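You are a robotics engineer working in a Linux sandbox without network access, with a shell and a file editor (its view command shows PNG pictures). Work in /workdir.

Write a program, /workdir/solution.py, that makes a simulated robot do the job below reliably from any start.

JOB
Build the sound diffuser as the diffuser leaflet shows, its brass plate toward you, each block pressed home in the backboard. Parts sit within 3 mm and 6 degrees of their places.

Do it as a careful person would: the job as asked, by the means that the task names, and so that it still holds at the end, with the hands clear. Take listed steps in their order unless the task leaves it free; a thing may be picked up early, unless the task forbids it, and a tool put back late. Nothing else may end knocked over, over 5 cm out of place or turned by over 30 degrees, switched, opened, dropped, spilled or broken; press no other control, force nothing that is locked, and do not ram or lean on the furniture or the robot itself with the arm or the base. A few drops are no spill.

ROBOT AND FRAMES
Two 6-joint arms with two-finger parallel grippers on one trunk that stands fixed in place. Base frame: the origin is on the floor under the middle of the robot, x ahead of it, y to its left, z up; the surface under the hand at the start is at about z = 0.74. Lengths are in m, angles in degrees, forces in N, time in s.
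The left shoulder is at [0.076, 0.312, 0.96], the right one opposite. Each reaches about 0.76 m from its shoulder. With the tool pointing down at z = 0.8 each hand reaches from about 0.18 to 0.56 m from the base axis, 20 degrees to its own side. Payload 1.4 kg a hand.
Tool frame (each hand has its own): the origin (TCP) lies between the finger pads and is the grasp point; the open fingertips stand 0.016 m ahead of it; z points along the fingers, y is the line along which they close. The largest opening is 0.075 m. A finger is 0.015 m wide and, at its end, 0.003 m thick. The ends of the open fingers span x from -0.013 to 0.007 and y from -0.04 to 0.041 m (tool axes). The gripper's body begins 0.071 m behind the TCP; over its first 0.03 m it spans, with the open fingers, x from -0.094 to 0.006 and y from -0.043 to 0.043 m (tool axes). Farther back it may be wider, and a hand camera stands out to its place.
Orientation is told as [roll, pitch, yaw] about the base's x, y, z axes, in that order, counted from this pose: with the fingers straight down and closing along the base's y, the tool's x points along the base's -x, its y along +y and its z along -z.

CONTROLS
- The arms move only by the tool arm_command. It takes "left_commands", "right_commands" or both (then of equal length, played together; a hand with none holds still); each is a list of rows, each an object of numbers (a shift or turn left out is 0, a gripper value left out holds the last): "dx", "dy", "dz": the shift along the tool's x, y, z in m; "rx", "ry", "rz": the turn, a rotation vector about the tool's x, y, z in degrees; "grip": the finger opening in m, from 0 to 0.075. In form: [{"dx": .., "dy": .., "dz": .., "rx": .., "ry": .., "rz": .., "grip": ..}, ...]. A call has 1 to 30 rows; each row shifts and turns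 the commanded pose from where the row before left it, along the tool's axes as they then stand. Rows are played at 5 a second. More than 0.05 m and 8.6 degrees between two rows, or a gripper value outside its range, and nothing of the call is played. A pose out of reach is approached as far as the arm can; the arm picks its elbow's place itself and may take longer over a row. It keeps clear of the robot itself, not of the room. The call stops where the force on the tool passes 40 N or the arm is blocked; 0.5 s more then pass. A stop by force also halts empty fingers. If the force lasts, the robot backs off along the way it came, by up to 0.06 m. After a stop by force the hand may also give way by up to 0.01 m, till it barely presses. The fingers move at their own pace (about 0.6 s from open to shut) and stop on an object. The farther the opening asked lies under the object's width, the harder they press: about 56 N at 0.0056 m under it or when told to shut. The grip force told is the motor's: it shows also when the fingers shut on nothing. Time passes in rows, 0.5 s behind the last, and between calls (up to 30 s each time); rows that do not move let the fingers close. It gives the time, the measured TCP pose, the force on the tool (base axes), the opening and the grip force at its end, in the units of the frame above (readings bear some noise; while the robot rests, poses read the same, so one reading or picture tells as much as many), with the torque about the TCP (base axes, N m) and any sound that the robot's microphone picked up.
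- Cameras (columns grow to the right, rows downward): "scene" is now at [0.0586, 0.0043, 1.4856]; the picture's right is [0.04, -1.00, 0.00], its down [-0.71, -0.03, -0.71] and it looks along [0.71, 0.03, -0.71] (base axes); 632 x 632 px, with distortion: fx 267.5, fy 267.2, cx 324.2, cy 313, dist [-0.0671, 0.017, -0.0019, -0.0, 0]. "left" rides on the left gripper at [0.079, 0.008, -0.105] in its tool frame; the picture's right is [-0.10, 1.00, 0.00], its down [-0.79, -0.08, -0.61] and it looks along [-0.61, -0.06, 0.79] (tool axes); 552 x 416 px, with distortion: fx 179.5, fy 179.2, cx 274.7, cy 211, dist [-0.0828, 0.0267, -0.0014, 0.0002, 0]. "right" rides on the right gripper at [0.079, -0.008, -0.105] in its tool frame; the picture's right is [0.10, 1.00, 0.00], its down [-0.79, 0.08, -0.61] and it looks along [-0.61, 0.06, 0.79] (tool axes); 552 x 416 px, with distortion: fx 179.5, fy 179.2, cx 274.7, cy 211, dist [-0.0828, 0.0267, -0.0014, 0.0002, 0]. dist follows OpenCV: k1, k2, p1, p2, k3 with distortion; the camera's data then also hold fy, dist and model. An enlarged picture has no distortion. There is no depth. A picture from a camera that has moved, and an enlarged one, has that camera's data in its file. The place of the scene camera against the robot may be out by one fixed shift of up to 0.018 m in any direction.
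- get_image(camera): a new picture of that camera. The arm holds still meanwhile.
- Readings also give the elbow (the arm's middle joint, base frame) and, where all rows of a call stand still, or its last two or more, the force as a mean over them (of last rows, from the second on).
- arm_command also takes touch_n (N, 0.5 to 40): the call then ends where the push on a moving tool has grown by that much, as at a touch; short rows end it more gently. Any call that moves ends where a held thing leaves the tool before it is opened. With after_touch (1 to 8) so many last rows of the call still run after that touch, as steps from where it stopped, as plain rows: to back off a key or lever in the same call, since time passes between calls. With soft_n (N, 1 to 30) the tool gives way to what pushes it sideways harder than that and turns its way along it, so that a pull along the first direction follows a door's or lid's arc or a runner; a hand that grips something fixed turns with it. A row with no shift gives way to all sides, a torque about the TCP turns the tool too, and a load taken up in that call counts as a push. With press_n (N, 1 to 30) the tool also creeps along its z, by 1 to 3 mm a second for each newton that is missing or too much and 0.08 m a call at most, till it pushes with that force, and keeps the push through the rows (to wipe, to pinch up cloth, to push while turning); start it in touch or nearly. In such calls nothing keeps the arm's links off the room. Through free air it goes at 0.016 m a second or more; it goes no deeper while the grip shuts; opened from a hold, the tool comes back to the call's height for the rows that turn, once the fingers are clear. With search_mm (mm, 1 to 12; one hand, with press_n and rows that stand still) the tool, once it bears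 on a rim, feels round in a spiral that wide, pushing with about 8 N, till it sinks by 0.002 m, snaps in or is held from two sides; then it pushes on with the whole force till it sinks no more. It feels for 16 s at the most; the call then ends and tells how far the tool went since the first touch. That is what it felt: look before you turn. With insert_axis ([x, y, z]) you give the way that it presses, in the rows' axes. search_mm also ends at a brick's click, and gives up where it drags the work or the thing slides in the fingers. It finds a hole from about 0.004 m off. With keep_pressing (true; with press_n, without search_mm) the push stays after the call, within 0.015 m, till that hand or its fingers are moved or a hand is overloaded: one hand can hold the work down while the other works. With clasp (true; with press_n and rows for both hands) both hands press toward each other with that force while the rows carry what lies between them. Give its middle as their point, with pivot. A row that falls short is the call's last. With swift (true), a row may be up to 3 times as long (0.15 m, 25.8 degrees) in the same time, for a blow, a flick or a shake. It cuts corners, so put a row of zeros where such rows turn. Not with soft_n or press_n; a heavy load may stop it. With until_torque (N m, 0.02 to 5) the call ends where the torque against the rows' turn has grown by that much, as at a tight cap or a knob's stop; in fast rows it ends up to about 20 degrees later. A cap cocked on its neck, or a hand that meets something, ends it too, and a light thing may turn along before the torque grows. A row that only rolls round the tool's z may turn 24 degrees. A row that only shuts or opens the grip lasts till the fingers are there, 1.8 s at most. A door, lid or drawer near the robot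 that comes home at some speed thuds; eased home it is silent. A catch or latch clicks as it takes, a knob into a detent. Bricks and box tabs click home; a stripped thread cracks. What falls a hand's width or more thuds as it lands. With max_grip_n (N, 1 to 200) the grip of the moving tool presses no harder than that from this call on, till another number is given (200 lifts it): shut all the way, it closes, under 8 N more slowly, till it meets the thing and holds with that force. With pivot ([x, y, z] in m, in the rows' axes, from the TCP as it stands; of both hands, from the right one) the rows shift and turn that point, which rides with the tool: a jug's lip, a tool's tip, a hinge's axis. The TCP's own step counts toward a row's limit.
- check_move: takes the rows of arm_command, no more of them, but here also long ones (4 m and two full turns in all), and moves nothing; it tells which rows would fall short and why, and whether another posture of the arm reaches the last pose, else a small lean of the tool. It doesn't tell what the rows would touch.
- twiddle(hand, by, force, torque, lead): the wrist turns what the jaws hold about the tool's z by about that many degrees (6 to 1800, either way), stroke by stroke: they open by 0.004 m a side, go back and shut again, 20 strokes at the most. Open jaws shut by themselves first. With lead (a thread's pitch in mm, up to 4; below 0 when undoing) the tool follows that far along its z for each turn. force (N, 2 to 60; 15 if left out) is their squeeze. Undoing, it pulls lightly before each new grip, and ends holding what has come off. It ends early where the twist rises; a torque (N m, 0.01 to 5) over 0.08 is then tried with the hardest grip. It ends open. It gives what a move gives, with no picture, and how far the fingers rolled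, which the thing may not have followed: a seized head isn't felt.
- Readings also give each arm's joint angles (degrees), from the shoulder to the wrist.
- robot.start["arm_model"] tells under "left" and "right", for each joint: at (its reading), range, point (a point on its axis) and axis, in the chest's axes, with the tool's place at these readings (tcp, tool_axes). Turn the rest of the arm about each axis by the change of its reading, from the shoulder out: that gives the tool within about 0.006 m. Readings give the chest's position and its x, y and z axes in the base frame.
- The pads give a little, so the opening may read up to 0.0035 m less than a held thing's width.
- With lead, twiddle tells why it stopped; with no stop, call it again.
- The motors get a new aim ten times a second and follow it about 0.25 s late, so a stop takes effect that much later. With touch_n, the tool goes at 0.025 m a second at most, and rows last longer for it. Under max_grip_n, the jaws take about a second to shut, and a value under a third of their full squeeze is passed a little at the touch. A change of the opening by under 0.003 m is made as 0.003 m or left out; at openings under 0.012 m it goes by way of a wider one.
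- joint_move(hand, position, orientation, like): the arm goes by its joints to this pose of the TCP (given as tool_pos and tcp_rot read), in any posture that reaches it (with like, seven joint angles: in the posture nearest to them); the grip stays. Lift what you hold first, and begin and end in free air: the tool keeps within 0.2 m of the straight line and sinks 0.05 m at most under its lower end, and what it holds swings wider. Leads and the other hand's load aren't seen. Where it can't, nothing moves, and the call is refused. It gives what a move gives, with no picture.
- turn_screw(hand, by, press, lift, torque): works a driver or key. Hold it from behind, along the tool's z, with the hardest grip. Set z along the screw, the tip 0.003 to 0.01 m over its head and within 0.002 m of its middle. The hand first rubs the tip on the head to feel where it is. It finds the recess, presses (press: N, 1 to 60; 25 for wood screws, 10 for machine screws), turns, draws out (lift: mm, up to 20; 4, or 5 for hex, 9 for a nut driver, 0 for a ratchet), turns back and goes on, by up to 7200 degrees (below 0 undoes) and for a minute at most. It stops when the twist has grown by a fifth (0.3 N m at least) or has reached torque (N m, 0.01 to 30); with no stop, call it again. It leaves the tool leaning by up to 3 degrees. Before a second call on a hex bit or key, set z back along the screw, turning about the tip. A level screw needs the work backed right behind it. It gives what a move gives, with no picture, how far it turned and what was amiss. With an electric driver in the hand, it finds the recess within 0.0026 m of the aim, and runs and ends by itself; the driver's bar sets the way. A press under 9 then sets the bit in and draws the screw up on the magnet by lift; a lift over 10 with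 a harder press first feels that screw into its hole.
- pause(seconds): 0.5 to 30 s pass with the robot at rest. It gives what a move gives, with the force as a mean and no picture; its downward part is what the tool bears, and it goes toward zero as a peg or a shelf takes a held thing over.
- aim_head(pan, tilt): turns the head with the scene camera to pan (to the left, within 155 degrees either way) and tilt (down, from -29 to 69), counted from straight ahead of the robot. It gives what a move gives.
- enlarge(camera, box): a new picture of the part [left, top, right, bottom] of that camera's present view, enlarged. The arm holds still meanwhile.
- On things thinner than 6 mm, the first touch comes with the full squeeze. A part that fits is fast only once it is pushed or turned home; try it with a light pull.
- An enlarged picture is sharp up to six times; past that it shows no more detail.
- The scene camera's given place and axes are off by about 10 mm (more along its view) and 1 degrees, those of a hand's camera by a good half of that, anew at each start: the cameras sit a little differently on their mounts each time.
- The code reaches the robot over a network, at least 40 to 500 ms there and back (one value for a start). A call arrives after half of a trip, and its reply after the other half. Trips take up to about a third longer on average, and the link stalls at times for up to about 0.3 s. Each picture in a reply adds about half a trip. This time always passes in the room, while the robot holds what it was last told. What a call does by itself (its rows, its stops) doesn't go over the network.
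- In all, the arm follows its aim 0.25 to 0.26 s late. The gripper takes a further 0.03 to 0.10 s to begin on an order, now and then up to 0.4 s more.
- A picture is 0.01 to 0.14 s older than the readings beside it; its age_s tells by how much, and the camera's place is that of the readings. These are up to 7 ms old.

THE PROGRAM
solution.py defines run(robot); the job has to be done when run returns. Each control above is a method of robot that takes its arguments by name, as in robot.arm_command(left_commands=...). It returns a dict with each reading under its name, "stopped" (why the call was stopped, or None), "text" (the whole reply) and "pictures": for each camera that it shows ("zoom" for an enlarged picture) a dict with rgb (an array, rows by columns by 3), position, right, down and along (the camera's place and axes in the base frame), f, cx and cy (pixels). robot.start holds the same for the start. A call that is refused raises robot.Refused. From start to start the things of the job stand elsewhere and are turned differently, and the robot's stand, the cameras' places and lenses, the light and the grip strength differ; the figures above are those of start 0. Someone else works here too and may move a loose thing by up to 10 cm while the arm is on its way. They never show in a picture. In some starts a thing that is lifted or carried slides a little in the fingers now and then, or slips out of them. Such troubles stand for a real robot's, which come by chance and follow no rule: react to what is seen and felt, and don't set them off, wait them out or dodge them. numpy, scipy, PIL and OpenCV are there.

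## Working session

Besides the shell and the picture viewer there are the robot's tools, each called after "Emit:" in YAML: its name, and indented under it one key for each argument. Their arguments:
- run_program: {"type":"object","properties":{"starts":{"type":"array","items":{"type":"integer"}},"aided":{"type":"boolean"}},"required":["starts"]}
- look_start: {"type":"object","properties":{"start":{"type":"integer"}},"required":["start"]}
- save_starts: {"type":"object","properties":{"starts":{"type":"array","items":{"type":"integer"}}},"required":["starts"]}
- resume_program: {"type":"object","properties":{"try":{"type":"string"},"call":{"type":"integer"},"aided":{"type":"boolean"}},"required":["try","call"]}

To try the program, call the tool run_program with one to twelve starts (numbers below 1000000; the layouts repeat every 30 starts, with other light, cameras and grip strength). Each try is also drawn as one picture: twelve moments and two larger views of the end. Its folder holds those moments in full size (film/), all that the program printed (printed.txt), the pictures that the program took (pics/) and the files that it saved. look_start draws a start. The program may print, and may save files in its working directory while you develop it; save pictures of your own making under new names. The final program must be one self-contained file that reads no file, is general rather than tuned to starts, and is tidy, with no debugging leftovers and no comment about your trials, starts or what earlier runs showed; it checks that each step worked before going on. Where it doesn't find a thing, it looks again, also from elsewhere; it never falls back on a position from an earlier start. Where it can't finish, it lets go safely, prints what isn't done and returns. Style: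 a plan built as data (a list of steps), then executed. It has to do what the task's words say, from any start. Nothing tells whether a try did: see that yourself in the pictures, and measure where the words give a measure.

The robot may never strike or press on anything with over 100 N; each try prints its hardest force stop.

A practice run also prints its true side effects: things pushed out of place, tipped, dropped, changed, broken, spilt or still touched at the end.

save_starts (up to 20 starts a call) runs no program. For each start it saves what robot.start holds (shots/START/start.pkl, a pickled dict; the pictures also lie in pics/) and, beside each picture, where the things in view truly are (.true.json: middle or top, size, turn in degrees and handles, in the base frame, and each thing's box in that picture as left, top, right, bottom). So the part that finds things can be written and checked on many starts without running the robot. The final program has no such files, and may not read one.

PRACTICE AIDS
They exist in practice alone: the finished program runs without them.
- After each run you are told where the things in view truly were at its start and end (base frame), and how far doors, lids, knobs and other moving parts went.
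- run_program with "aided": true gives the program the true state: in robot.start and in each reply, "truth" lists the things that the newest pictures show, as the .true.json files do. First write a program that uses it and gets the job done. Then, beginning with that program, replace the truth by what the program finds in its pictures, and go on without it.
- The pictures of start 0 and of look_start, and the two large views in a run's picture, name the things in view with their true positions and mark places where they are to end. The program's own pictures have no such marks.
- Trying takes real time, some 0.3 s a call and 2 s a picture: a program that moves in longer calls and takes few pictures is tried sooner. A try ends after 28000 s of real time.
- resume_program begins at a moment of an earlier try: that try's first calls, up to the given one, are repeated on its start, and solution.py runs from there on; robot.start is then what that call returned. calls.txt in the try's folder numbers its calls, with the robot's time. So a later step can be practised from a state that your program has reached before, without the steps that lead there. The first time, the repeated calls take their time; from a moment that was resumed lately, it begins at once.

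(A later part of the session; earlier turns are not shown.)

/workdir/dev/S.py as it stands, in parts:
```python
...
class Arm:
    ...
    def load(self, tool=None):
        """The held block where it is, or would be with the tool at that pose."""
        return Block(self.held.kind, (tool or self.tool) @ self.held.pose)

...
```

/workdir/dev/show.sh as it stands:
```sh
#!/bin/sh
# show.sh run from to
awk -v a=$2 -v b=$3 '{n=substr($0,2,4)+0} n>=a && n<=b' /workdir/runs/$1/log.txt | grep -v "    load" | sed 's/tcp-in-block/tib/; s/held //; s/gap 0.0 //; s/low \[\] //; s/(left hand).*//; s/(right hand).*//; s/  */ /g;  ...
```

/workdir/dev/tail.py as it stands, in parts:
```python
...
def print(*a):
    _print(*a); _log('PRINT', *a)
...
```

```bash
cd /workdir; dev/show.sh 022_start18 57 160 230 | grep -v survey
```

```text
[57 96.4] look left 0.4s sup 0.88 n 277 err [-12.9 4.4 -14.5] [3. 6.6 0.7] 
[57 96.4] find_loose 1.2s [('s', 'FALLEN', [563, 137, 770], [1.0, 0.02, 0.0])]
[57 96.4] examine 1.6s ('s', 'FALLEN', [562, 139, 770], [1.0, 0.04, 0.0]) -> ('s', 'FALLEN', [563, 137, 770], [1.0, 0.02, 0.0]) 
[57 96.4] set_right
[57 96.4] take_to_move ('s', 'FALLEN', [563, 137, 770], [1.0, 0.02, 0.0]) 0.4s left ('s', 'FALLEN', [563, 137, 770], [1.0, 0.02, 0.0]) yaw 1 slant 25 z [0.42, 0.01, -0.91] tib [-11.8 0. 7. ] open 0.055999999999999994 cost 6.8
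[57 96.4] pick
[58 100.1] move left 1 to [557.9 137.2 897. ] miss [-0. 0.7 0.6] F [1.7 -0.4 -0.4] gap 0.0558 
[59 100.1] look left 0.2s sup 0.88 n 329 err [-14.3 2.4 -14.9] [3. 6.7 0.7] 
[60 102.7] move left 1 to [557.7 137.3 815.4] miss [-1.8 -1.4 -1.4] F [0.3 -0.2 1.6] gap 0.0558 
[61 102.7] look left 0.2s sup 0.82 n 337 err [-14. 2. -13.9] [2.9 6.8 0.4] 
[62 105.1] move left 1 to [557. 137.3 782.5] miss [1. -0.1 0.9] F [0.5 -0.2 0.7] gap 0.0558 
[63 106.8] grip 0.0 0.039 51.2 F [-0.8 -0.4 1.9]
[63 106.8] put_down
[64 108.4] move left 1 to [558.4 137.4 826.7] miss [3.3 -1.5 2.6] F [0.5 0.3 -0.9] gap 0.039 off [4.4 92.4 43.5] rot [-1.2 89.1 0.1] tib [-13.6 -0. 8.5]
[65 112.6] move left 5 to [321.4 -100.4 808.3] miss [-1.4 -2.2 2. ] F [-0.9 2.6 -0.5] gap 0.039 off [-156.4 -16.9 24.8] rot [0.2 90.4 -0.7] tib [-13.6 -0. 8.5]
[66 112.6] look left 0.7s sup 0.81 n 254 err [3.3 20.2 -11.2] [6.9 2.8 -0.2] low [('extra tall block', 11, 0.19)] off [-141.7 -5.2 29.2] rot [3.6 87.7 0.6] tib [-13.9 0.3 7.2]
[67 115.6] move left 1 to [320.1 -100.1 785.6] miss [1.2 1. -1.5] F [-0.3 -0.2 0.6] gap 0.039 off [-153.7 -13.7 -1.8] rot [0.2 89.9 -0. ] tib [-13.9 0.3 7.2]
[68 117.0] move left 1 to [320.1 -100.1 777.6] miss [0.8 -0.5 3.8] F [0.5 0. 0.6] gap 0.039 off [-154.1 -15.3 -4.5] rot [-0.2 89.9 -0.3] tib [-13.9 0.3 7.2]
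[69 118.2] move left 1 to [320.1 -100.1 773.6] miss [0.7 0.1 3.1] F [1.2 -0.1 1.4] gap 0.039 off [-154.2 -14.6 -9.2] rot [0.1 90. -0. ] tib [-13.9 0.3 7.2]
[70 119.4] move left 1 to [320.1 -100.1 769.6] miss [0.8 -0.8 6.1] F [0. -0.1 3.3] gap 0.039 off [-154.1 -15.6 -10.2] rot [-0.2 89.8 -0.4] tib [-13.9 0.3 7.2]
[71 121.0] move left 1 to [320.1 -100.1 773.6] miss [0.5 1.3 1.5] F [-1.4 2.1 0.2] gap 0.039 off [-154.4 -13.3 -10.8] rot [0.2 90. 0.1] tib [-13.9 0.3 7.2]
[72 122.2] grip 0.06 0.06 0.0 F [-1.3 0.9 0.1]
[72 122.2] put at ('s', 'FALLEN', [325, -100, 760], [1.0, 0.01, 0.0])
[72 122.2] set_right
[72 122.2] take_to_move ('s', 'FALLEN', [325, -100, 760], [1.0, 0.01, 0.0]) 0.9s right ('s', 'FALLEN', [325, -100, 760], [1.0, 0.01, 0.0]) yaw 0 slant 5 z [0.09, 0.0, -1.0] tib [-7. 0. 11.9] open 0.055999999999999994 cost 1.5
[72 122.2] pick
[73 125.1] move left 1 to [320.6 -98.6 897. ] miss [3.7 -3.2 6.6] F [0.5 0.2 -0.5] gap 0.06 
[74 129.3] move left 6 to [300. 400. 1000.] miss [-0.2 -0.1 -1.8] F [-0.9 -0.8 -0.7] gap 0.06 
[75 132.3] move right 4 to [324.8 -100.3 897. ] miss [-0.2 -0.2 1. ] F [-2.3 -1.8 -0.3] gap 0.0561 
[76 132.3] ODD short block [0.332, -0.09, 0.76] yaw -90.0 tilt 90
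[76 132.3] look right 0.2s sup 0.89 n 301 err [-10.7 -11.5 1.5] [-0.8 0.6 2.7] 
[77 134.9] move right 1 to [327.9 -98.4 805.4] miss [-1.7 -1.4 -2.2] F [0.4 0.5 1.4] gap 0.0561 
[78 134.9] look right 0.2s sup 0.81 n 175 err [-10.7 -12. 1.2] [-0.9 0.7 2.6] 
[79 137.3] move right 1 to [328.2 -97.6 767.7] miss [-1.1 -1.2 -0.9] F [0.7 0.5 1.1] gap 0.0561 
[80 139.0] grip 0.0 0.0393 51.7 F [0.6 1.1 3.1]
[80 139.0] put_down
[81 140.2] move right 1 to [327.8 -98. 780.7] miss [1.9 0.9 1.5] F [-0.3 -0.8 -1.6] gap 0.0393 off [-149.5 -11.5 3.1] rot [0.4 89.5 0.4] tib [-6.9 -0. 11.5]
[82 141.4] move right 1 to [324.5 -100.3 801.6] miss [3.3 1.3 4.9] F [0.1 -1. -0.5] gap 0.0393 off [-151.4 -13.4 27.4] rot [0.4 89.2 0.3] tib [-6.9 -0. 11.5]
[83 141.4] look right 0.2s sup 0.89 n 152 err [-10.6 -12.7 0.8] [-0.6 1.2 2.8] off [-152.6 -14.5 27.8] rot [0. 87.5 1. ] tib [-5.7 0.3 12.9]
[84 143.9] move right 1 to [325.8 -100. 777.4] miss [1.3 1.2 1. ] F [-1.6 -0.4 0.8] gap 0.0393 off [-153.5 -13.4 0.6] rot [0.4 89.6 -0.2] tib [-5.7 0.3 12.9]
[85 146.0] move right 1 to [325.8 -100. 769.4] miss [-0.8 0.3 -0.9] F [-0.7 0.5 0.7] gap 0.0393 off [-155.6 -14.3 -9.2] rot [0.3 89.9 -0.2] tib [-5.7 0.3 12.9]
[86 147.6] move right 1 to [325.8 -100. 765.4] miss [1.6 1.7 1.4] F [-1.7 -1.2 0.5] gap 0.0393 off [-153.2 -13. -11. ] rot [0.3 89.9 -0. ] tib [-5.7 0.3 12.9]
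[87 149.4] move right 1 to [325.8 -100. 761.4] miss [1.5 1.5 4.6] F [0. 0.4 7.4] gap 0.0393 off [-153.3 -13.2 -11.8] rot [0.3 89.9 -0. ] tib [-5.7 0.3 12.9]
[88 150.6] move right 1 to [325.8 -100. 757.4] miss [1.6 1.5 8.3] F [0.4 0.8 9.1] gap 0.0393 off [-153.2 -13.2 -12.1] rot [0.2 89.8 -0. ] tib [-5.7 0.3 12.9]
[89 152.8] move right 1 to [325.8 -100. 765.4] miss [2. 1.7 1.4] F [0. 1.4 2. ] gap 0.0393 off [-152.8 -12.9 -11. ] rot [0.5 89.4 0.2] tib [-5.7 0.3 12.9]
[90 154.0] grip 0.06 0.0603 0.1 F [1.4 0.5 0. ]
[90 154.0] put at ('s', 'FALLEN', [325, -100, 760], [1.0, 0.01, 0.0])
[90 154.0] set_right
[90 154.0] take_to_move ('s', 'FALLEN', [325, -100, 760], [1.0, 0.01, 0.0]) 0.2s right ('s', 'FALLEN', [325, -100, 760], [1.0, 0.01, 0.0]) yaw -25 slant 35 z [-0.52, 0.24, -0.82] tib [-10.6 -0. 20. ] open 0.074 cost 23.2
[90 154.0] pick
[91 155.7] move right 1 to [328.7 -98. 811.2] miss [6.4 4.2 3.1] F [-1.2 0.4 -0.7] gap 0.0603 
[92 158.3] move right 2 to [332.9 -100.3 827.4] miss [2. -1. -1.1] F [-2.4 -0.9 0.2] gap 0.0741 
[93 158.3] ODD short block [0.33, -0.09, 0.76] yaw -89.0 tilt 90
[93 158.3] look right 0.1s sup 0.92 n 68 err [-8.5 -10.5 2.8] [1.3 -0.5 2.7] 
[94 160.2] move right 1 to [333.5 -99.3 805.4] miss [2.9 0.2 0. ] F [-2.1 -1.1 0.4] gap 0.0741 
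[95 160.2] look right 0.1s sup 0.93 n 52 err [-7. -12. 2.4] [1. -0.3 1.9] 
[96 162.9] move right 1 to [333.8 -99.3 771.3] miss [0.8 -0.6 12.9] F [0.8 -3.2 7.6] gap 0.0738 
[97 164.1] move right 1 to [333.8 -99.3 770.3] miss [0.8 -0.8 13.7] F [0.3 -2.2 8.3] gap 0.0738 
[98 165.4] move right 1 to [333.8 -99.3 770.3] miss [0.8 -0.9 13.5] F [-0.7 -1.8 10.8] gap 0.0738 
[99 166.6] move right 1 to [333.8 -99.3 770.3] miss [0.8 -0.9 13.5] F [-0.8 -2. 9.6] gap 0.0738 
[100 168.2] grip 0.0 0.0456 51.1 F [-0.5 -0.3 7.8]
[100 168.2] PRINT Seat the short block of row 2, column 4: the fingers did not close on the short block
[100 168.2] regroup
[101 169.4] grip 0.0576 0.0576 0.0 F [0.1 -0.5 9.4]
[102 171.4] move right 1 to [337.2 -95.4 897. ] miss [3.9 -1. -2.2] F [0.1 -0.7 0.1] gap 0.0576 
[103 174.4] move right 4 to [300. -400. 1000.] miss [-1.2 -0.1 2.9] F [1.5 0.2 0.2] gap 0.0576 
[104 174.4] ODD short block [0.334, -0.081, 0.76] yaw -92.0 tilt 90
[106 174.4] find_loose 2.9s [('s', 'FALLEN', [331, -90, 760], [1.0, -0.02, 0.0])]
[106 174.4] search_by_hand
[106 174.4] set_right
[106 174.4] take_to_move ('s', 'FALLEN', [331, -90, 760], [1.0, -0.02, 0.0]) 0.2s right ('s', 'FALLEN', [331, -90, 760], [1.0, -0.02, 0.0]) yaw -26 slant 35 z [-0.51, 0.25, -0.82] tib [-10.6 0. 20. ] open 0.074 cost 23.2
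[107 182.2] move right 4 to [338.1 -90.4 827.4] miss [0.5 -1.2 -2.3] F [-3.8 -2.3 1.3] gap 0.0735 
[108 182.2] look right 0.0s sup 0.00 n 0 err [-8.7 -11.1 2.4] [0.8 -0.2 2.6] 
[108 182.2] find_loose 1.0s [('s', 'FALLEN', [329, -90, 760], [1.0, -0.02, 0.0])]
[108 182.2] examine 1.0s ('s', 'FALLEN', [331, -90, 760], [1.0, -0.02, 0.0]) -> ('s', 'FALLEN', [329, -90, 760], [1.0, -0.02, 0.0]) 
[108 182.2] set_right
[108 182.2] take_to_move ('s', 'FALLEN', [329, -90, 760], [1.0, -0.02, 0.0]) 0.3s right ('s', 'FALLEN', [329, -90, 760], [1.0, -0.02, 0.0]) yaw -26 slant 35 z [-0.52, 0.25, -0.82] tib [-10.6 0. 20. ] open 0.074 cost 23.2
[108 182.2] pick
[109 185.1] move right 1 to [336.1 -90.6 827.4] miss [-2.1 -1.5 -3.4] F [2.8 0.2 0.1] gap 0.0735 
[110 185.1] look right 0.2s sup 0.94 n 59 err [-7.7 -11.6 2.3] [1.2 -0.3 2.2] 
[111 187.1] move right 1 to [337.5 -90.4 805.4] miss [0.5 -0.1 -0.8] F [-1.1 -1.1 0.3] gap 0.0735 
[112 187.1] look right 0.2s sup 0.93 n 55 err [-7. -11.7 2.7] [1.1 -0.3 2. ] 
[113 189.4] move right 1 to [337.9 -90.5 771.3] miss [0.8 0.9 11.3] F [0.3 -1.4 8.3] gap 0.0735 
[114 190.7] move right 1 to [337.9 -90.5 770.3] miss [1.7 0.3 12.3] F [-1.3 -2. 7.3] gap 0.0735 
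[115 191.8] move right 1 to [337.9 -90.5 770.3] miss [0.6 1.2 12.5] F [-2. -2.4 8.3] gap 0.0735 
[116 193.1] move right 1 to [337.9 -90.5 770.3] miss [1.5 0.4 12.4] F [-2.3 -0.9 8.5] gap 0.0735 
[117 194.8] grip 0.0 0.0459 50.9 F [-3. -0.8 8.1]
[117 194.8] PRINT Seat the short block of row 2, column 4: the fingers did not close on the short block
[117 194.8] regroup
[118 196.0] grip 0.05790000000000001 0.0579 0.1 F [-1.5 -1.1 7. ]
[119 198.0] move right 1 to [342.9 -85.5 897. ] miss [3.4 -0.9 -2.4] F [-0.5 0.5 -0.1] gap 0.0579 
[120 201.0] move right 4 to [300. -400. 1000.] miss [-1.3 0.6 2.4] F [1.4 0.7 1.2] gap 0.0579 
[121 201.0] ODD short block [0.34, -0.07, 0.76] yaw -94.0 tilt 90
[123 201.0] find_loose 2.9s [('s', 'FALLEN', [336, -80, 760], [1.0, -0.08, -0.0])]
[123 201.0] search_by_hand
[123 201.0] set_right
[123 201.0] take_to_move ('s', 'FALLEN', [336, -80, 760], [1.0, -0.08, -0.0]) 0.2s right ('s', 'FALLEN', [336, -80, 760], [1.0, -0.08, -0.0]) yaw -30 slant 35 z [-0.5, 0.28, -0.82] tib [-10.6 -0. 20. ] open 0.074 cost 23.2
[124 209.1] move right 4 to [343.6 -80.2 827.4] miss [-1.7 -1. -1.4] F [-2.1 -0.5 0.3] gap 0.0738 
[125 209.1] look right 0.0s sup 0.00 n 0 err [-8. -11.5 2.3] [1. -0.2 2.3] 
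[125 209.1] find_loose 1.0s [('s', 'FALLEN', [335, -80, 760], [1.0, -0.07, -0.0])]
[125 209.1] examine 1.0s ('s', 'FALLEN', [336, -80, 760], [1.0, -0.08, -0.0]) -> ('s', 'FALLEN', [335, -80, 760], [1.0, -0.07, -0.0]) 
[125 209.1] set_right
[125 209.1] take_to_move ('s', 'FALLEN', [335, -80, 760], [1.0, -0.07, -0.0]) 0.2s right ('s', 'FALLEN', [335, -80, 760], [1.0, -0.07, -0.0]) yaw -29 slant 35 z [-0.5, 0.28, -0.82] tib [-10.6 0. 20. ] open 0.074 cost 23.2
[125 209.1] pick
[126 211.8] move right 1 to [342.2 -80.1 827.4] miss [-0.6 -0.2 0. ] F [-2.3 -1. -0.4] gap 0.0738 
[127 211.8] look right 0.2s sup 0.93 n 73 err [-7. -10.6 3.2] [0.9 -0.4 2.1] 
[128 213.8] move right 1 to [343.4 -79.5 805.4] miss [0.9 -0.1 -1.7] F [-2. 0.3 -0.2] gap 0.0738 
[129 213.8] look right 0.2s sup 0.94 n 61 err [-7.3 -10.4 2.7] [1.3 -0.2 2.3] 
[130 216.2] move right 1 to [343.6 -79.3 771.3] miss [0.7 1.6 8.4] F [-0.5 -1. 4.7] gap 0.0738 
[131 217.8] move right 1 to [343.6 -79.3 770.3] miss [5. 2.6 7.8] F [-3.7 -1.4 5.2] gap 0.0738 
[132 219.5] move right 1 to [343.6 -79.3 770.3] miss [4.5 3.4 7.5] F [1.9 -1.2 9.4] gap 0.0738 
[133 220.7] move right 1 to [343.6 -79.3 770.3] miss [4.9 2.7 7.5] F [-0.4 -1.2 8.7] gap 0.0738 
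[134 222.5] grip 0.0 0.039 51.1 F [1.1 0.5 10.3]
[134 222.5] put_down
[135 224.0] move right 1 to [352.1 -70. 796.4] miss [-0.3 -2.5 -7.2] F [-1.9 0.7 -1.1] gap 0.039 off [-139.1 -14.4 -4.5] rot [25.5 87. -22. ] tib [-21.7 -0. 27.7]
[136 228.4] move right 11 to [303.8 -100.5 814.7] miss [4.7 6.5 -4.6] F [0.6 0.4 -1. ] gap 0.0387 off [-146.5 -6.8 5.4] rot [4.8 16.9 -4. ] tib [-21.7 -0. 27.7]
[137 228.4] LOAD 0.87 tib change [7.4 0.1 5.5] [0.1 -13.6 -0.2]
[137 228.4] look right 0.2s sup 0.88 n 261 err [-10.5 -10.4 -2.8] [-2.4 1.3 1.9] off [-149.1 -7.2 -0.7] rot [1.4 4.1 -5.1] tib [-14.3 0.1 33.2]
[138 230.5] move right 1 to [311.2 -100.4 820.2] miss [12.1 7.2 1.8] F [-1.7 -1.4 -0.7] gap 0.0387 off [-137.8 -4.7 14.6] rot [6.1 12.8 -4.1] tib [-14.3 0.1 33.2]
[139 230.5] look right 0.2s sup 0.89 n 260 err [-10.4 -8.2 -0.5] [-1.7 0.8 2.4] off [-138.9 -2.4 14.1] rot [4.9 13.8 -3.9] tib [-14.6 -0. 32.8]
[140 232.9] move right 1 to [310.9 -100.5 796.8] miss [-2.3 3.5 -4.9] F [-0.7 -1.9 7. ] gap 0.0387 off [-154.2 -9.9 -15.6] rot [3. 16. -3.6] tib [-14.6 -0. 32.8]
[141 234.5] move right 1 to [310.9 -100.5 788.8] miss [-1.3 4. 3.3] F [-1.4 -1.4 6.5] gap 0.0387 off [-153. -9.2 -15.4] rot [3.3 15.7 -3.7] tib [-14.6 -0. 32.8]
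[142 235.7] move right 1 to [310.9 -100.5 784.8] miss [-0.6 4.4 6.9] F [-2.5 -0.8 8.3] gap 0.0387 off [-152.1 -8.8 -15.7] rot [3.4 15.4 -3.6] tib [-14.6 -0. 32.8]
[143 236.9] move right 1 to [310.9 -100.5 784.8] miss [0.1 4.8 3.2] F [-1.5 -1.7 3.6] gap 0.0387 off [-151.3 -8.3 -19.5] rot [3.6 15.2 -3.7] tib [-14.6 -0. 32.8]
[144 238.1] grip 0.06 0.0597 0.1 F [1.2 0.1 0.4]
[144 238.1] put at ('s', 325, -100, 752, 0)
[144 238.1] choose ('short', (1, 3)) 0.1s right ('s', 443, -221, 762, 0) yaw 0 slant 25 z [0.42, 0.0, -0.91] tib [-5. 0. 23.] open 0.052 cost 0.0
[144 238.1] pick
[145 240.0] move right 1 to [315.5 -91.1 897. ] miss [43.1 4.7 2.2] F [-1. 0.2 0. ] gap 0.0597 
[146 242.2] move right 2 to [437.5 -221. 897. ] miss [13.2 -5.3 -55.5] F [-2.1 0.2 -0.5] gap 0.0516 
[147 242.2] ODD short block [0.322, -0.09, 0.758] yaw -94.0 tilt 0
[147 242.2] look right 0.2s sup 0.89 n 363 err [-13.7 -5.6 1.7] [-0.3 0.5 1.9] 
[148 244.6] move right 1 to [433.6 -219.8 812.7] miss [0. 1.1 -35.8] F [0.6 0. 3.2] gap 0.0516 
[149 244.6] ODD tall block [0.533, -0.289, 0.794] yaw -97.0 tilt 4
[149 244.6] look right 0.2s sup 0.88 n 219 err [-14.7 -7.1 1.2] [-0.2 0.8 1.2] 
[150 246.9] move right 1 to [432.5 -218.8 786. ] miss [20.4 8.1 -15.9] F [-1.1 1.5 8.1] gap 0.0516 
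[151 248.1] move right 1 to [432.5 -218.8 785. ] miss [22. 8.4 -15.5] F [-0.7 0.2 7.6] gap 0.0516 
[152 249.3] move right 1 to [432.5 -218.8 785. ] miss [22. 8.6 -15.6] F [-0.5 0.4 7.6] gap 0.0516 
[153 250.5] move right 1 to [432.5 -218.8 785. ] miss [22. 8.8 -15.7] F [-1. 0.5 8.7] gap 0.0516 
[154 252.2] grip 0.0 0.0396 50.9 F [2.2 0. 9.2]
[154 252.2] lower
[155 253.4] move right 1 to [453.9 -213.1 796.2] miss [21.1 3.9 -27.5] F [0. -0.9 5. ] gap 0.0396 off [-11.1 -81.8 -7.7] rot [4.3 6.7 -4. ] tib [16.4 -0. 6.4]
[156 256.1] move right 6 to [526. -83.2 810.4] miss [-14.1 -51.2 -24.1] F [-1.9 -8.1 11.1] gap 0.039 off [-15.9 -7.8 13. ] rot [-0.2 17.2 -4.2] tib [16.4 -0. 6.4]
[157 256.1] ODD tall block [0.67, -0.293, 0.77] yaw -95.0 tilt 90
[157 256.1] ODD medium block [0.557, -0.216, 0.78] yaw -94.0 tilt 49
[157 256.1] ODD medium block [0.614, -0.216, 0.781] yaw -94.0 tilt 1
[157 256.1] ODD tall block [0.58, -0.293, 0.77] yaw -90.0 tilt 90
[157 256.1] PRINT Seat the short block of row 2, column 4: the tall block is not where it was
[157 256.1] regroup
[157 256.1] PRINT Seat the short block of row 2, column 4: the right arm does not reach [0.512 -0.134 0.803]
[157 256.1] regroup
[157 256.1] PRINT Seat the short block of row 2, column 4: the right arm does not reach [0.512 -0.134 0.803]
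[157 256.1] regroup
[157 256.1] PRINT Seat the short block of row 2, column 4: the right arm does not reach [0.512 -0.134 0.803]
[157 256.1] regroup
[157 256.1] PRINT Seat the short block of row 2, column 4: the right arm does not reach [0.512 -0.134 0.803]
[157 256.1] regroup
[157 256.1] PRINT Seat the short block of row 2, column 4: the right arm does not reach [0.512 -0.134 0.803]
[157 256.1] regroup
[157 256.1] PRINT Seat the short block of row 2, column 4: the right arm does not reach [0.512 -0.134 0.803]
[157 256.1] regroup
[157 256.1] PRINT Seat the short block of row 2, column 4: the right arm does not reach [0.512 -0.134 0.803]
[157 256.1] regroup
[157 256.1] PRINT Seat the short block of row 2, column 4: the right arm does not reach [0.512 -0.134 0.803]
[157 256.1] give_up
[157 256.1] put_down
[157 256.1] PRINT Let go: there is no place to put the short block down
[157 256.1] put_down
[157 256.1] PRINT Let go: there is no place to put the short block down
[157 256.1] put_down
[157 256.1] PRINT Let go: there is no place to put the short block down
[157 256.1] PRINT Not done: Seat the short block of row 2, column 4; Seat the short block of row 3, column 1; Seat the short block of row 3, column 5; Seat the medium block of row 1, column 4; Seat the medium block of row 2, colum
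```

```bash
cd /workdir; dev/show.sh 022_start4 90 114 230 | grep -v survey | head -50
```

```text
[90 156.5] grip 0.052 0.052 0.0 F [-1.4 -1.5 -0.8]
[90 156.5] choose ('short', (2, 4)) 0.0s none
[90 156.5] set_right
[90 156.5] take_to_move ('s', 614, 172, 762, 6) 0.5s none
[90 156.5] set_right
[90 156.5] take_to_move ('e', 606, 223, 762, 2) 2.2s left ('e', 606, 223, 762, 2) yaw 2 slant 35 z [0.57, 0.02, -0.82] tib [-4. 0. 93.2] open 0.055999999999999994 cost 2.0
[91 161.1] move right 1 to [468.8 51.1 897. ] miss [5. 1.5 2. ] F [-0.4 -0.1 -1.5] gap 0.052 
[92 165.3] move right 6 to [300. -400. 1000.] miss [1.2 0.5 -2.7] F [-0.5 1.5 -0.8] gap 0.052 
[93 168.5] move left 4 to [601.6 223.1 909.7] miss [-0.2 -1.5 1.8] F [-2.6 0. -1.1] gap 0.0559 
[94 168.5] look left 0.3s sup 0.95 n 90 err [-4.2 8.4 -19.5] [2.1 6.7 -1.1] 
[94 168.5] find_loose 1.1s [('e', 606, 223, 762, 2)]
[94 168.5] examine 1.4s ('e', 606, 223, 762, 2) -> ('e', 606, 223, 762, 2) 
[94 168.5] choose ('short', (2, 4)) 0.0s none
[94 168.5] set_right
[94 168.5] take_to_move ('s', 615, 172, 762, 6) 0.4s none
[94 168.5] set_right
[94 168.5] take_to_move ('e', 606, 223, 762, 2) 2.4s left ('e', 606, 223, 762, 2) yaw 2 slant 35 z [0.57, 0.02, -0.82] tib [-4. 0. 93.2] open 0.055999999999999994 cost 2.1
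[94 168.5] pick
[95 174.2] move left 1 to [602. 223.1 909.7] miss [1. 0.8 3.5] F [-2.3 0.1 -0.5] gap 0.0559 
[96 174.2] look left 0.2s sup 0.93 n 126 err [-5.4 5.1 -19.2] [2.1 6.5 -1.3] 
[97 176.1] move left 1 to [602.4 223.5 887.7] miss [-2.2 -1.7 -2.5] F [0.4 -0.3 0.8] gap 0.0559 
[98 176.1] look left 0.2s sup 0.95 n 135 err [-6.1 4.7 -17.9] [2.3 6.1 -1.6] 
[99 178.3] move left 1 to [603. 223.1 856.2] miss [0.4 -2.5 1.2] F [0.3 -0.2 0.8] gap 0.0559 
[100 180.0] grip 0.0 0.0396 54.9 F [-1.7 -0.1 2.9]
[100 180.0] put_down
[101 181.7] move left 1 to [603.8 221. 896. ] miss [5.1 -0.1 1.3] F [-0.3 0.1 -1.7] gap 0.0394 off [58.4 166.8 29.6] rot [-0.4 -0.6 1.3] tib [-3.3 -0. 95.7]
[102 186.7] move left 8 to [325.6 386.5 882.7] miss [1.6 -0. 2.3] F [1.2 -0.6 -0.8] gap 0.0394 off [-136.4 338.5 17.3] rot [0.2 -0.5 -0. ] tib [-3.3 -0. 95.7]
[103 186.7] look left 0.5s sup 0.89 n 133 err [-4.8 -11.3 -17.8] [-1.2 5.2 -1.3] off [-135.3 313.2 15. ] rot [-2.6 -1.9 0.4] tib [-2.7 0.1 96.6]
[104 189.2] move left 1 to [326.2 386.6 860.6] miss [-0.8 -3.2 -5.2] F [-0.5 -0.8 -0.6] gap 0.0394 off [-141.2 334. -13.2] rot [-0.6 0.9 -0.4] tib [-2.7 0.1 96.6]
[105 190.6] move left 1 to [326.2 386.6 852.6] miss [-0.5 -2.9 -3.1] F [-0.2 -0.4 -0.4] gap 0.0394 off [-140.6 334.6 -19.1] rot [-0.5 0.7 -0.4] tib [-2.7 0.1 96.6]
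[106 191.8] move left 1 to [326.2 386.6 848.6] miss [0.5 -2.2 -0.3] F [0.7 -1.1 -0.4] gap 0.0394 off [-138.2 335.8 -20.3] rot [-0.2 -0.1 -0.5] tib [-2.7 0.1 96.6]
[107 193.1] move left 1 to [326.2 386.6 844.6] miss [0.7 -1.1 1. ] F [-1.9 -0.7 6. ] gap 0.0394 off [-138. 336.7 -23. ] rot [-0.2 -0.1 -0.4] tib [-2.7 0.1 96.6]
[108 194.3] move left 1 to [326.2 386.6 840.6] miss [2.6 -0.1 4.7] F [-2.9 -1.5 9. ] gap 0.0394 off [-135.6 338. -23.3] rot [-0.1 -0.4 -0.3] tib [-2.7 0.1 96.6]
[109 195.5] move left 1 to [326.2 386.6 836.6] miss [6.3 1.1 8.8] F [-3.1 -2.1 9.6] gap 0.0394 off [-130.3 339.3 -23.1] rot [0.1 -1.3 -0.5] tib [-2.7 0.1 96.6]
[110 197.2] move left 1 to [326.2 386.6 848.6] miss [0.4 -0.3 1.9] F [2.1 0.5 -1.2] gap 0.0394 off [-137.6 338. -18.1] rot [0. -0.5 -0.1] tib [-2.7 0.1 96.6]
[111 198.4] grip 0.06 0.0604 0.0 F [0.4 -0.5 0. ]
[111 198.4] put at ('e', 329, 387, 752, 1)
[111 198.4] choose ('short', (2, 4)) 0.0s left ('s', 616, 173, 762, 5) yaw -85 slant 45 z [0.07, -0.7, -0.71] tib [-5. 0. 23.] open 0.052 cost 0.0
[111 198.4] pick
[112 199.8] move left 1 to [326.5 386.7 884.2] miss [4.3 1.6 7.7] F [0.8 -0.5 -0.2] gap 0.0604 
[113 204.2] move left 9 to [615.9 177.7 846.9] miss [1.7 2.1 3.3] F [-4.2 -0.1 -0.6] gap 0.0524 
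[114 204.2] ODD extra tall block [0.521, 0.219, 0.807] yaw -86.0 tilt 9
[114 204.2] ODD extra tall block [0.329, 0.382, 0.796] yaw -91.0 tilt 0
[114 204.2] PRINT Seat the short block of row 3, column 5: the left hand's picture does not show the things where they were
[114 204.2] regroup
[114 204.2] PRINT Seat the short block of row 3, column 5: the left arm does not reach [0.618 0.18 0.897]
[114 204.2] regroup
[114 204.2] PRINT Seat the short block of row 3, column 5: the left arm does not reach [0.618 0.18 0.897]
[114 204.2] regroup
[114 204.2] PRINT Seat the short block of row 3, column 5: the left arm does not reach [0.618 0.18 0.897]
```

View /workdir/runs/022_start18/film.png

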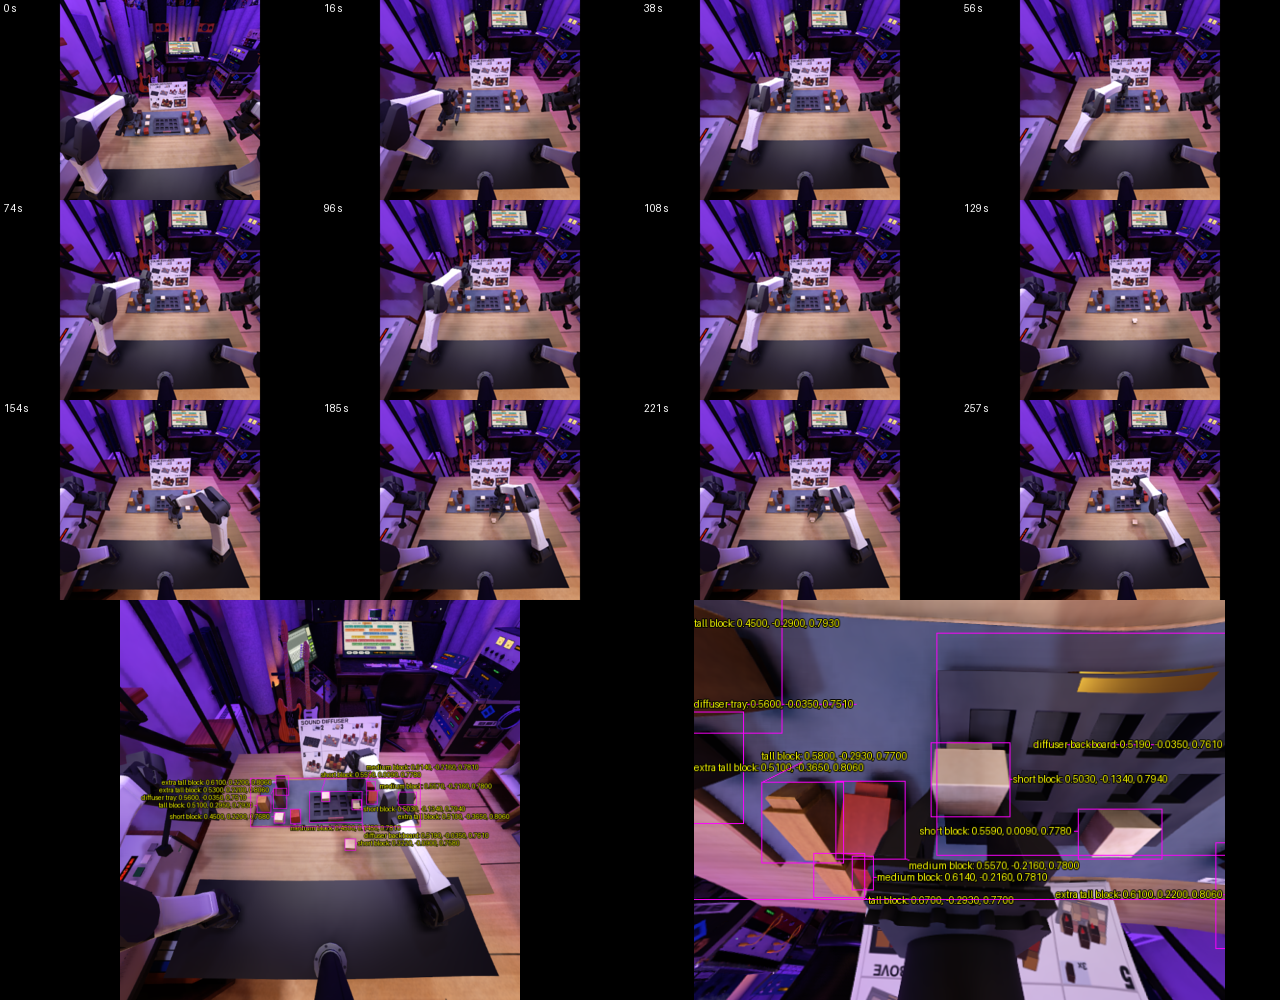

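View /workdir/runs/022_start4/film.png

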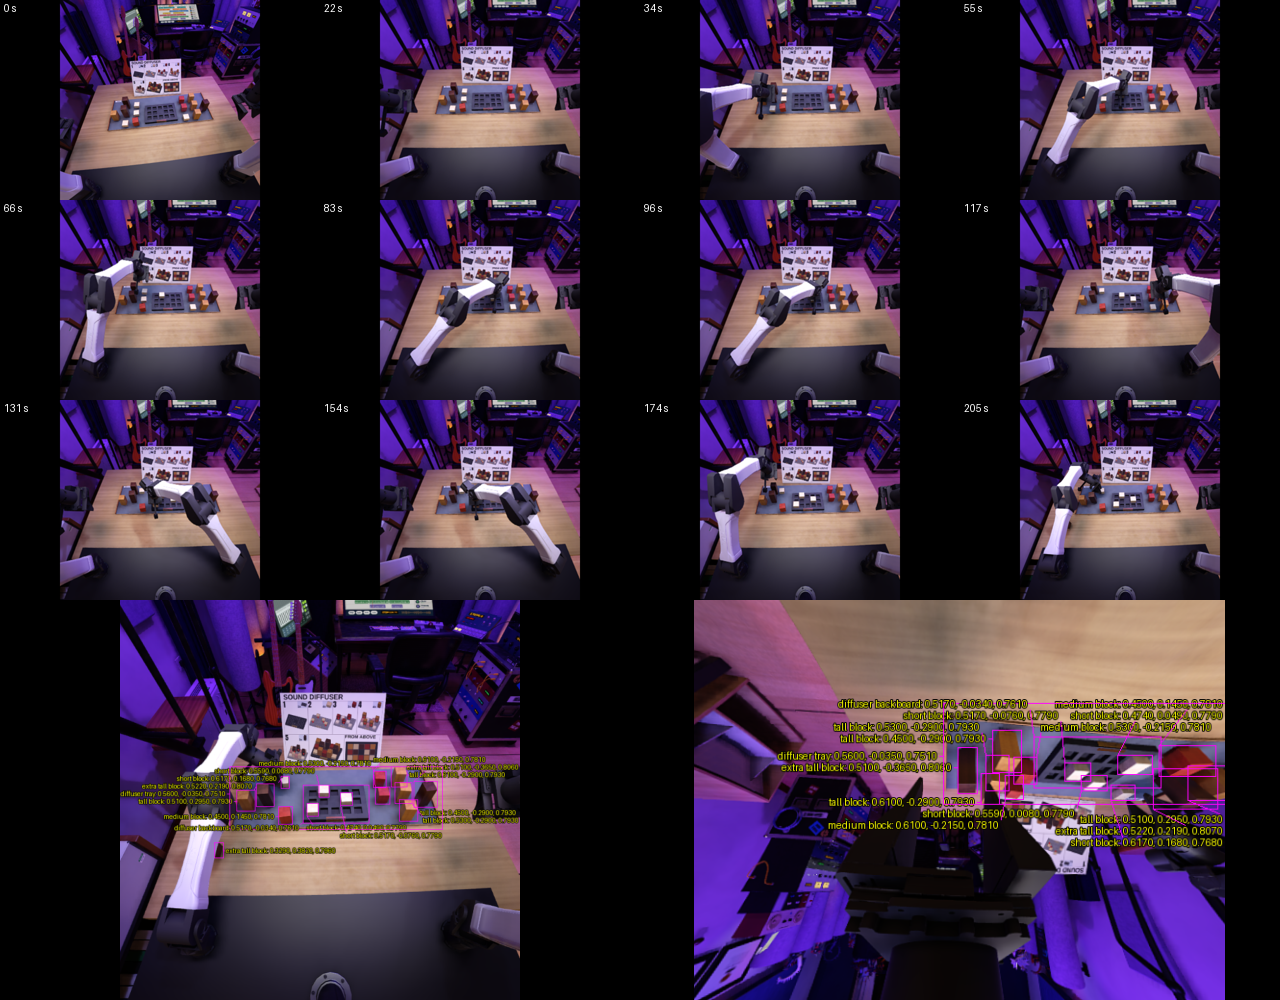

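```bash
cd /workdir; ls runs | tr '\n' ' '; ls runs/022_start18; sed -n '47,50p;134,147p' runs/022_start18/calls.txt | cut -c1-300; python3 - <<'EOF'
import pickle, numpy as np
np.set_printoptions(precision=3,suppress=True,linewidth=200)
s=pickle.load(open('shots/0/start.pkl','rb'))
m=s['arm_model']['left']
for k,v in m.items(): print(k, np.array(v).tolist())
M=pickle.load(open('runs/022_start18/moves.pkl','rb'))
for m in M:
    if 130<=m['n']<=150: print(m['n'],m['hand'],'after',np.degrees(m['after']).round(1),'aimed',np.degrees(m['aimed']).round(1))
EOF
```

```text
002_start1 004_start0 005_start0 006_start3 007_start0 007_start3 008_start0 008_start22 008_start3 008_start5 009_start0 010_start0 010_start3 010_start5 011_start1 012_start1 013_start0 013_start3 014_start3 015_start0 015_start1 015_start4 015_start6 015_start7 015_start8 016_start0 016_start1 016_start10 016_start11 016_start12 016_start2 016_start4 016_start5 016_start6 016_start7 016_start8 016_start9 017_start1 018_start0 018_start2 018_start4 018_start5 018_start7 018_start9 019_start0 019_start4 019_start9 020_start0 020_start13 020_start14 020_start15 020_start16 020_start17 020_start18 020_start19 020_start4 020_start5 020_start7 020_start9 021_start14 021_start17 021_start7 021_start9 022_start0 022_start13 022_start18 022_start4 calls.txt
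film
film.png
log.txt
looks.pkl
moves.pkl
pics
printed.txt
solution.py
47 79.4 s arm_command
48 81.1 s arm_command
49 82.7 s arm_command
50 83.9 s arm_command
134 222.5 s arm_command
135 224.0 s arm_command
136 228.4 s arm_command
137 228.7 s enlarge
138 230.5 s arm_command
139 230.8 s enlarge
140 232.9 s arm_command
141 234.5 s arm_command
142 235.7 s arm_command
143 236.9 s arm_command
144 238.1 s arm_command
145 240.0 s arm_command
146 242.2 s arm_command
147 242.5 s enlarge
at [-36.37, 5.21, 0.0, 97.4, 77.66, 90.63, -35.78]
range [[-148.0, 173.0], [-88.0, 118.0], [0.0, 0.0], [2.0, 175.0], [-88.0, 88.0], [2.0, 178.0], [-118.0, 118.0]]
point [[0.06, 0.3, -0.0409], [0.0761, 0.3118, 0.0], [0.0761, 0.3118, 0.0], [0.0954, 0.3261, 0.2629], [0.2985, 0.4756, 0.268], [0.33, 0.4989, 0.1938], [0.2978, 0.4757, 0.1587]]
axis [[0.0, 0.0, -1.0], [-0.593, 0.8052, 0.0], [0.0, 0.0, 0.0], [-0.593, 0.8052, 0.0], [-0.593, 0.8052, 0.0], [0.8052, 0.593, -0.0047], [0.0103, -0.0061, 0.9999]]
slides [False, False, False, False, False, False, False]
tcp [0.2525, 0.476, 0.0281]
tool_axes [[-0.9999, -0.0103, 0.0102], [-0.0102, 0.9999, 0.0062], [-0.0103, 0.0061, -0.9999]]
130 right after [22.3 60.5 74.9 67.  63.2 48.3] aimed [22.6 63.  75.5 65.8 64.2 49. ]
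131 right after [22.2 61.3 73.5 67.3 63.1 48.3] aimed [22.  63.2 73.3 65.6 64.2 48.8]
132 right after [22.3 61.3 73.5 67.3 63.1 48.3] aimed [22.6 63.2 75.4 65.6 64.2 49. ]
133 right after [22.2 61.3 73.6 67.3 63.1 48.3] aimed [22.  63.2 75.4 65.6 64.2 48.7]
135 right after [22.3 59.9 73.4 67.7 62.1 48.5] aimed [22.  57.7 72.3 69.2 62.8 48.6]
136 right after [ 48.8  13.3 137.7   2.1 118.5  49.5] aimed [ 57.1  11.7 149.3 -19.4 135.5  42.6]
138 right after [ 41.6  13.7 129.9  12.  106.9  45.9] aimed [ 49.5   8.9 140.5  -1.2 121.5  42.4]
140 right after [ 42.2  17.4 132.8   8.2 106.7  46. ] aimed [ 49.   15.6 144.  -10.3 121.4  42.2]
141 right after [ 42.2  17.4 132.9   7.7 106.8  46. ] aimed [ 49.   14.7 144.5 -12.6 121.4  42.2]
142 right after [ 42.2  17.4 133.1   7.1 106.9  46. ] aimed [ 49.   15.7 144.7 -13.8 121.4  42.2]
143 right after [ 42.2  17.4 133.1   7.  106.9  46.1] aimed [ 49.   14.7 144.5 -12.6 121.4  42.2]
145 right after [ 33.2  15.7 105.6  40.   94.2  45.9] aimed [ 43.3   3.1 119.4  32.6 108.3  47.3]
146 right after [ 9.5 35.4 89.6 44.8 88.8 16.4] aimed [ 13.8  18.2 104.3  33.9  96.3  14.4]
148 right after [ 10.5  37.8 102.4  27.   89.2  16.2] aimed [ 13.9  23.9 116.2  13.6  96.9  13.3]
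150 right after [ 11.7  38.4 103.9  19.   90.4  16.3] aimed [ 14.2  27.6 118.    7.8  96.9  13.2]
```

```bash
cd /workdir; ls pics | tr '\n' ' '; grep -l "check_move" dev/*.py; head -c 1500 dev/e2.py; cat dev/viz.py
```

```text
lag.png m.png m2.png dev/e4.py
def run(robot):
    log=[]
    robot.aim_head(pan=0,tilt=55)
    sc=robot.get_image(camera='scene')['pictures']['scene']
    L=S(robot,'left',log)
    L.go([0.35,0.25,0.98],[0,-25,0])
    R=rpy([0,-30,0])
    L.servo([0.52,0.0,0.90],R,tag='A')
    L.servo([0.52,0.0,0.87],R,tag='down')
    L.servo([0.52,0.0,0.85],R,tag='down')
    L.servo([0.522,0.002,0.85],R,tag='xy')
    L.servo([0.52,0.003,0.85],R,tag='xy')
    L.servo([0.52,0.003,0.84],R,tag='down')
    L.servo([0.52,0.003,0.88],R,tag='up')
    L.go([0.35,0.3,0.98],[0,-25,0])
    Rr=S(robot,'right',log)
    Rr.go([0.35,-0.2,1.0],[0,0,0])
    # tool horizontal, pointing left
    c=sc['position'];P=np.array([0.36,0.03,1.0])
    v=(P-c)/np.linalg.norm(P-c)
    z=np.array([0,1.,0]);z-=v*(z@v);z/=np.linalg.norm(z)
    for name,x in (('a',-v),('b',np.cross(z,v)),('c',-np.cross(z,v))):
        Rt=np.c_[x,np.cross(z,x),z]
        a=Rot.from_matrix(Rt@R0).as_euler('xyz',degrees=True)
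        try:
            Rr.r=robot.joint_move(hand='right',position=list(P),orientation=list(a))
        except robot.Refused as e:
            print(name,e);continue
        Rr.show(name)
        log.append((name,Rr.r))
        zoom(robot,'scene',sc,P-0.07*z,65,log)
    pickle.dump(log,open('log.pkl','wb'))
import numpy as np, cv2
def overlay(S,view,bodies,solids,scale=2):
    im=cv2.resize(np.clip(255*(view.rgb/255)**0.7,0,255).astype(np.uint8),None,fx=scale,fy=scale,interpolation=cv2.INTER_CUBIC)
    for b in bodies:
        pts=S.edge_points(view,b,solids)
        if not len(pts): continue
        w,px,n,sg=S.projected_edges(view,b.pose,pts)
        off,wt=S.find_edges(view,px,n,sg,1.5)
        for p,k in zip(px,wt):
            cv2.circle(im,(int(round(((p[0]+.5)*scale-.5)*16)),int(round(((p[1]+.5)*scale-.5)*16))),int(20*scale/2+4),(0,255,0) if k>0.4 else (255,255,0),-1,cv2.LINE_AA,4)
    return im
def save(path,ims,cols):
    h=max(i.shape[0] for i in ims);w=max(i.shape[1] for i in ims)
    rows=(len(ims)+cols-1)//cols
    W=np.zeros((rows*h,cols*w,3),np.uint8)
    for k,i in enumerate(ims): W[k//cols*h:k//cols*h+i.shape[0],k%cols*w:k%cols*w+i.shape[1]]=i
    cv2.imwrite(path,W[...,::-1])
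```

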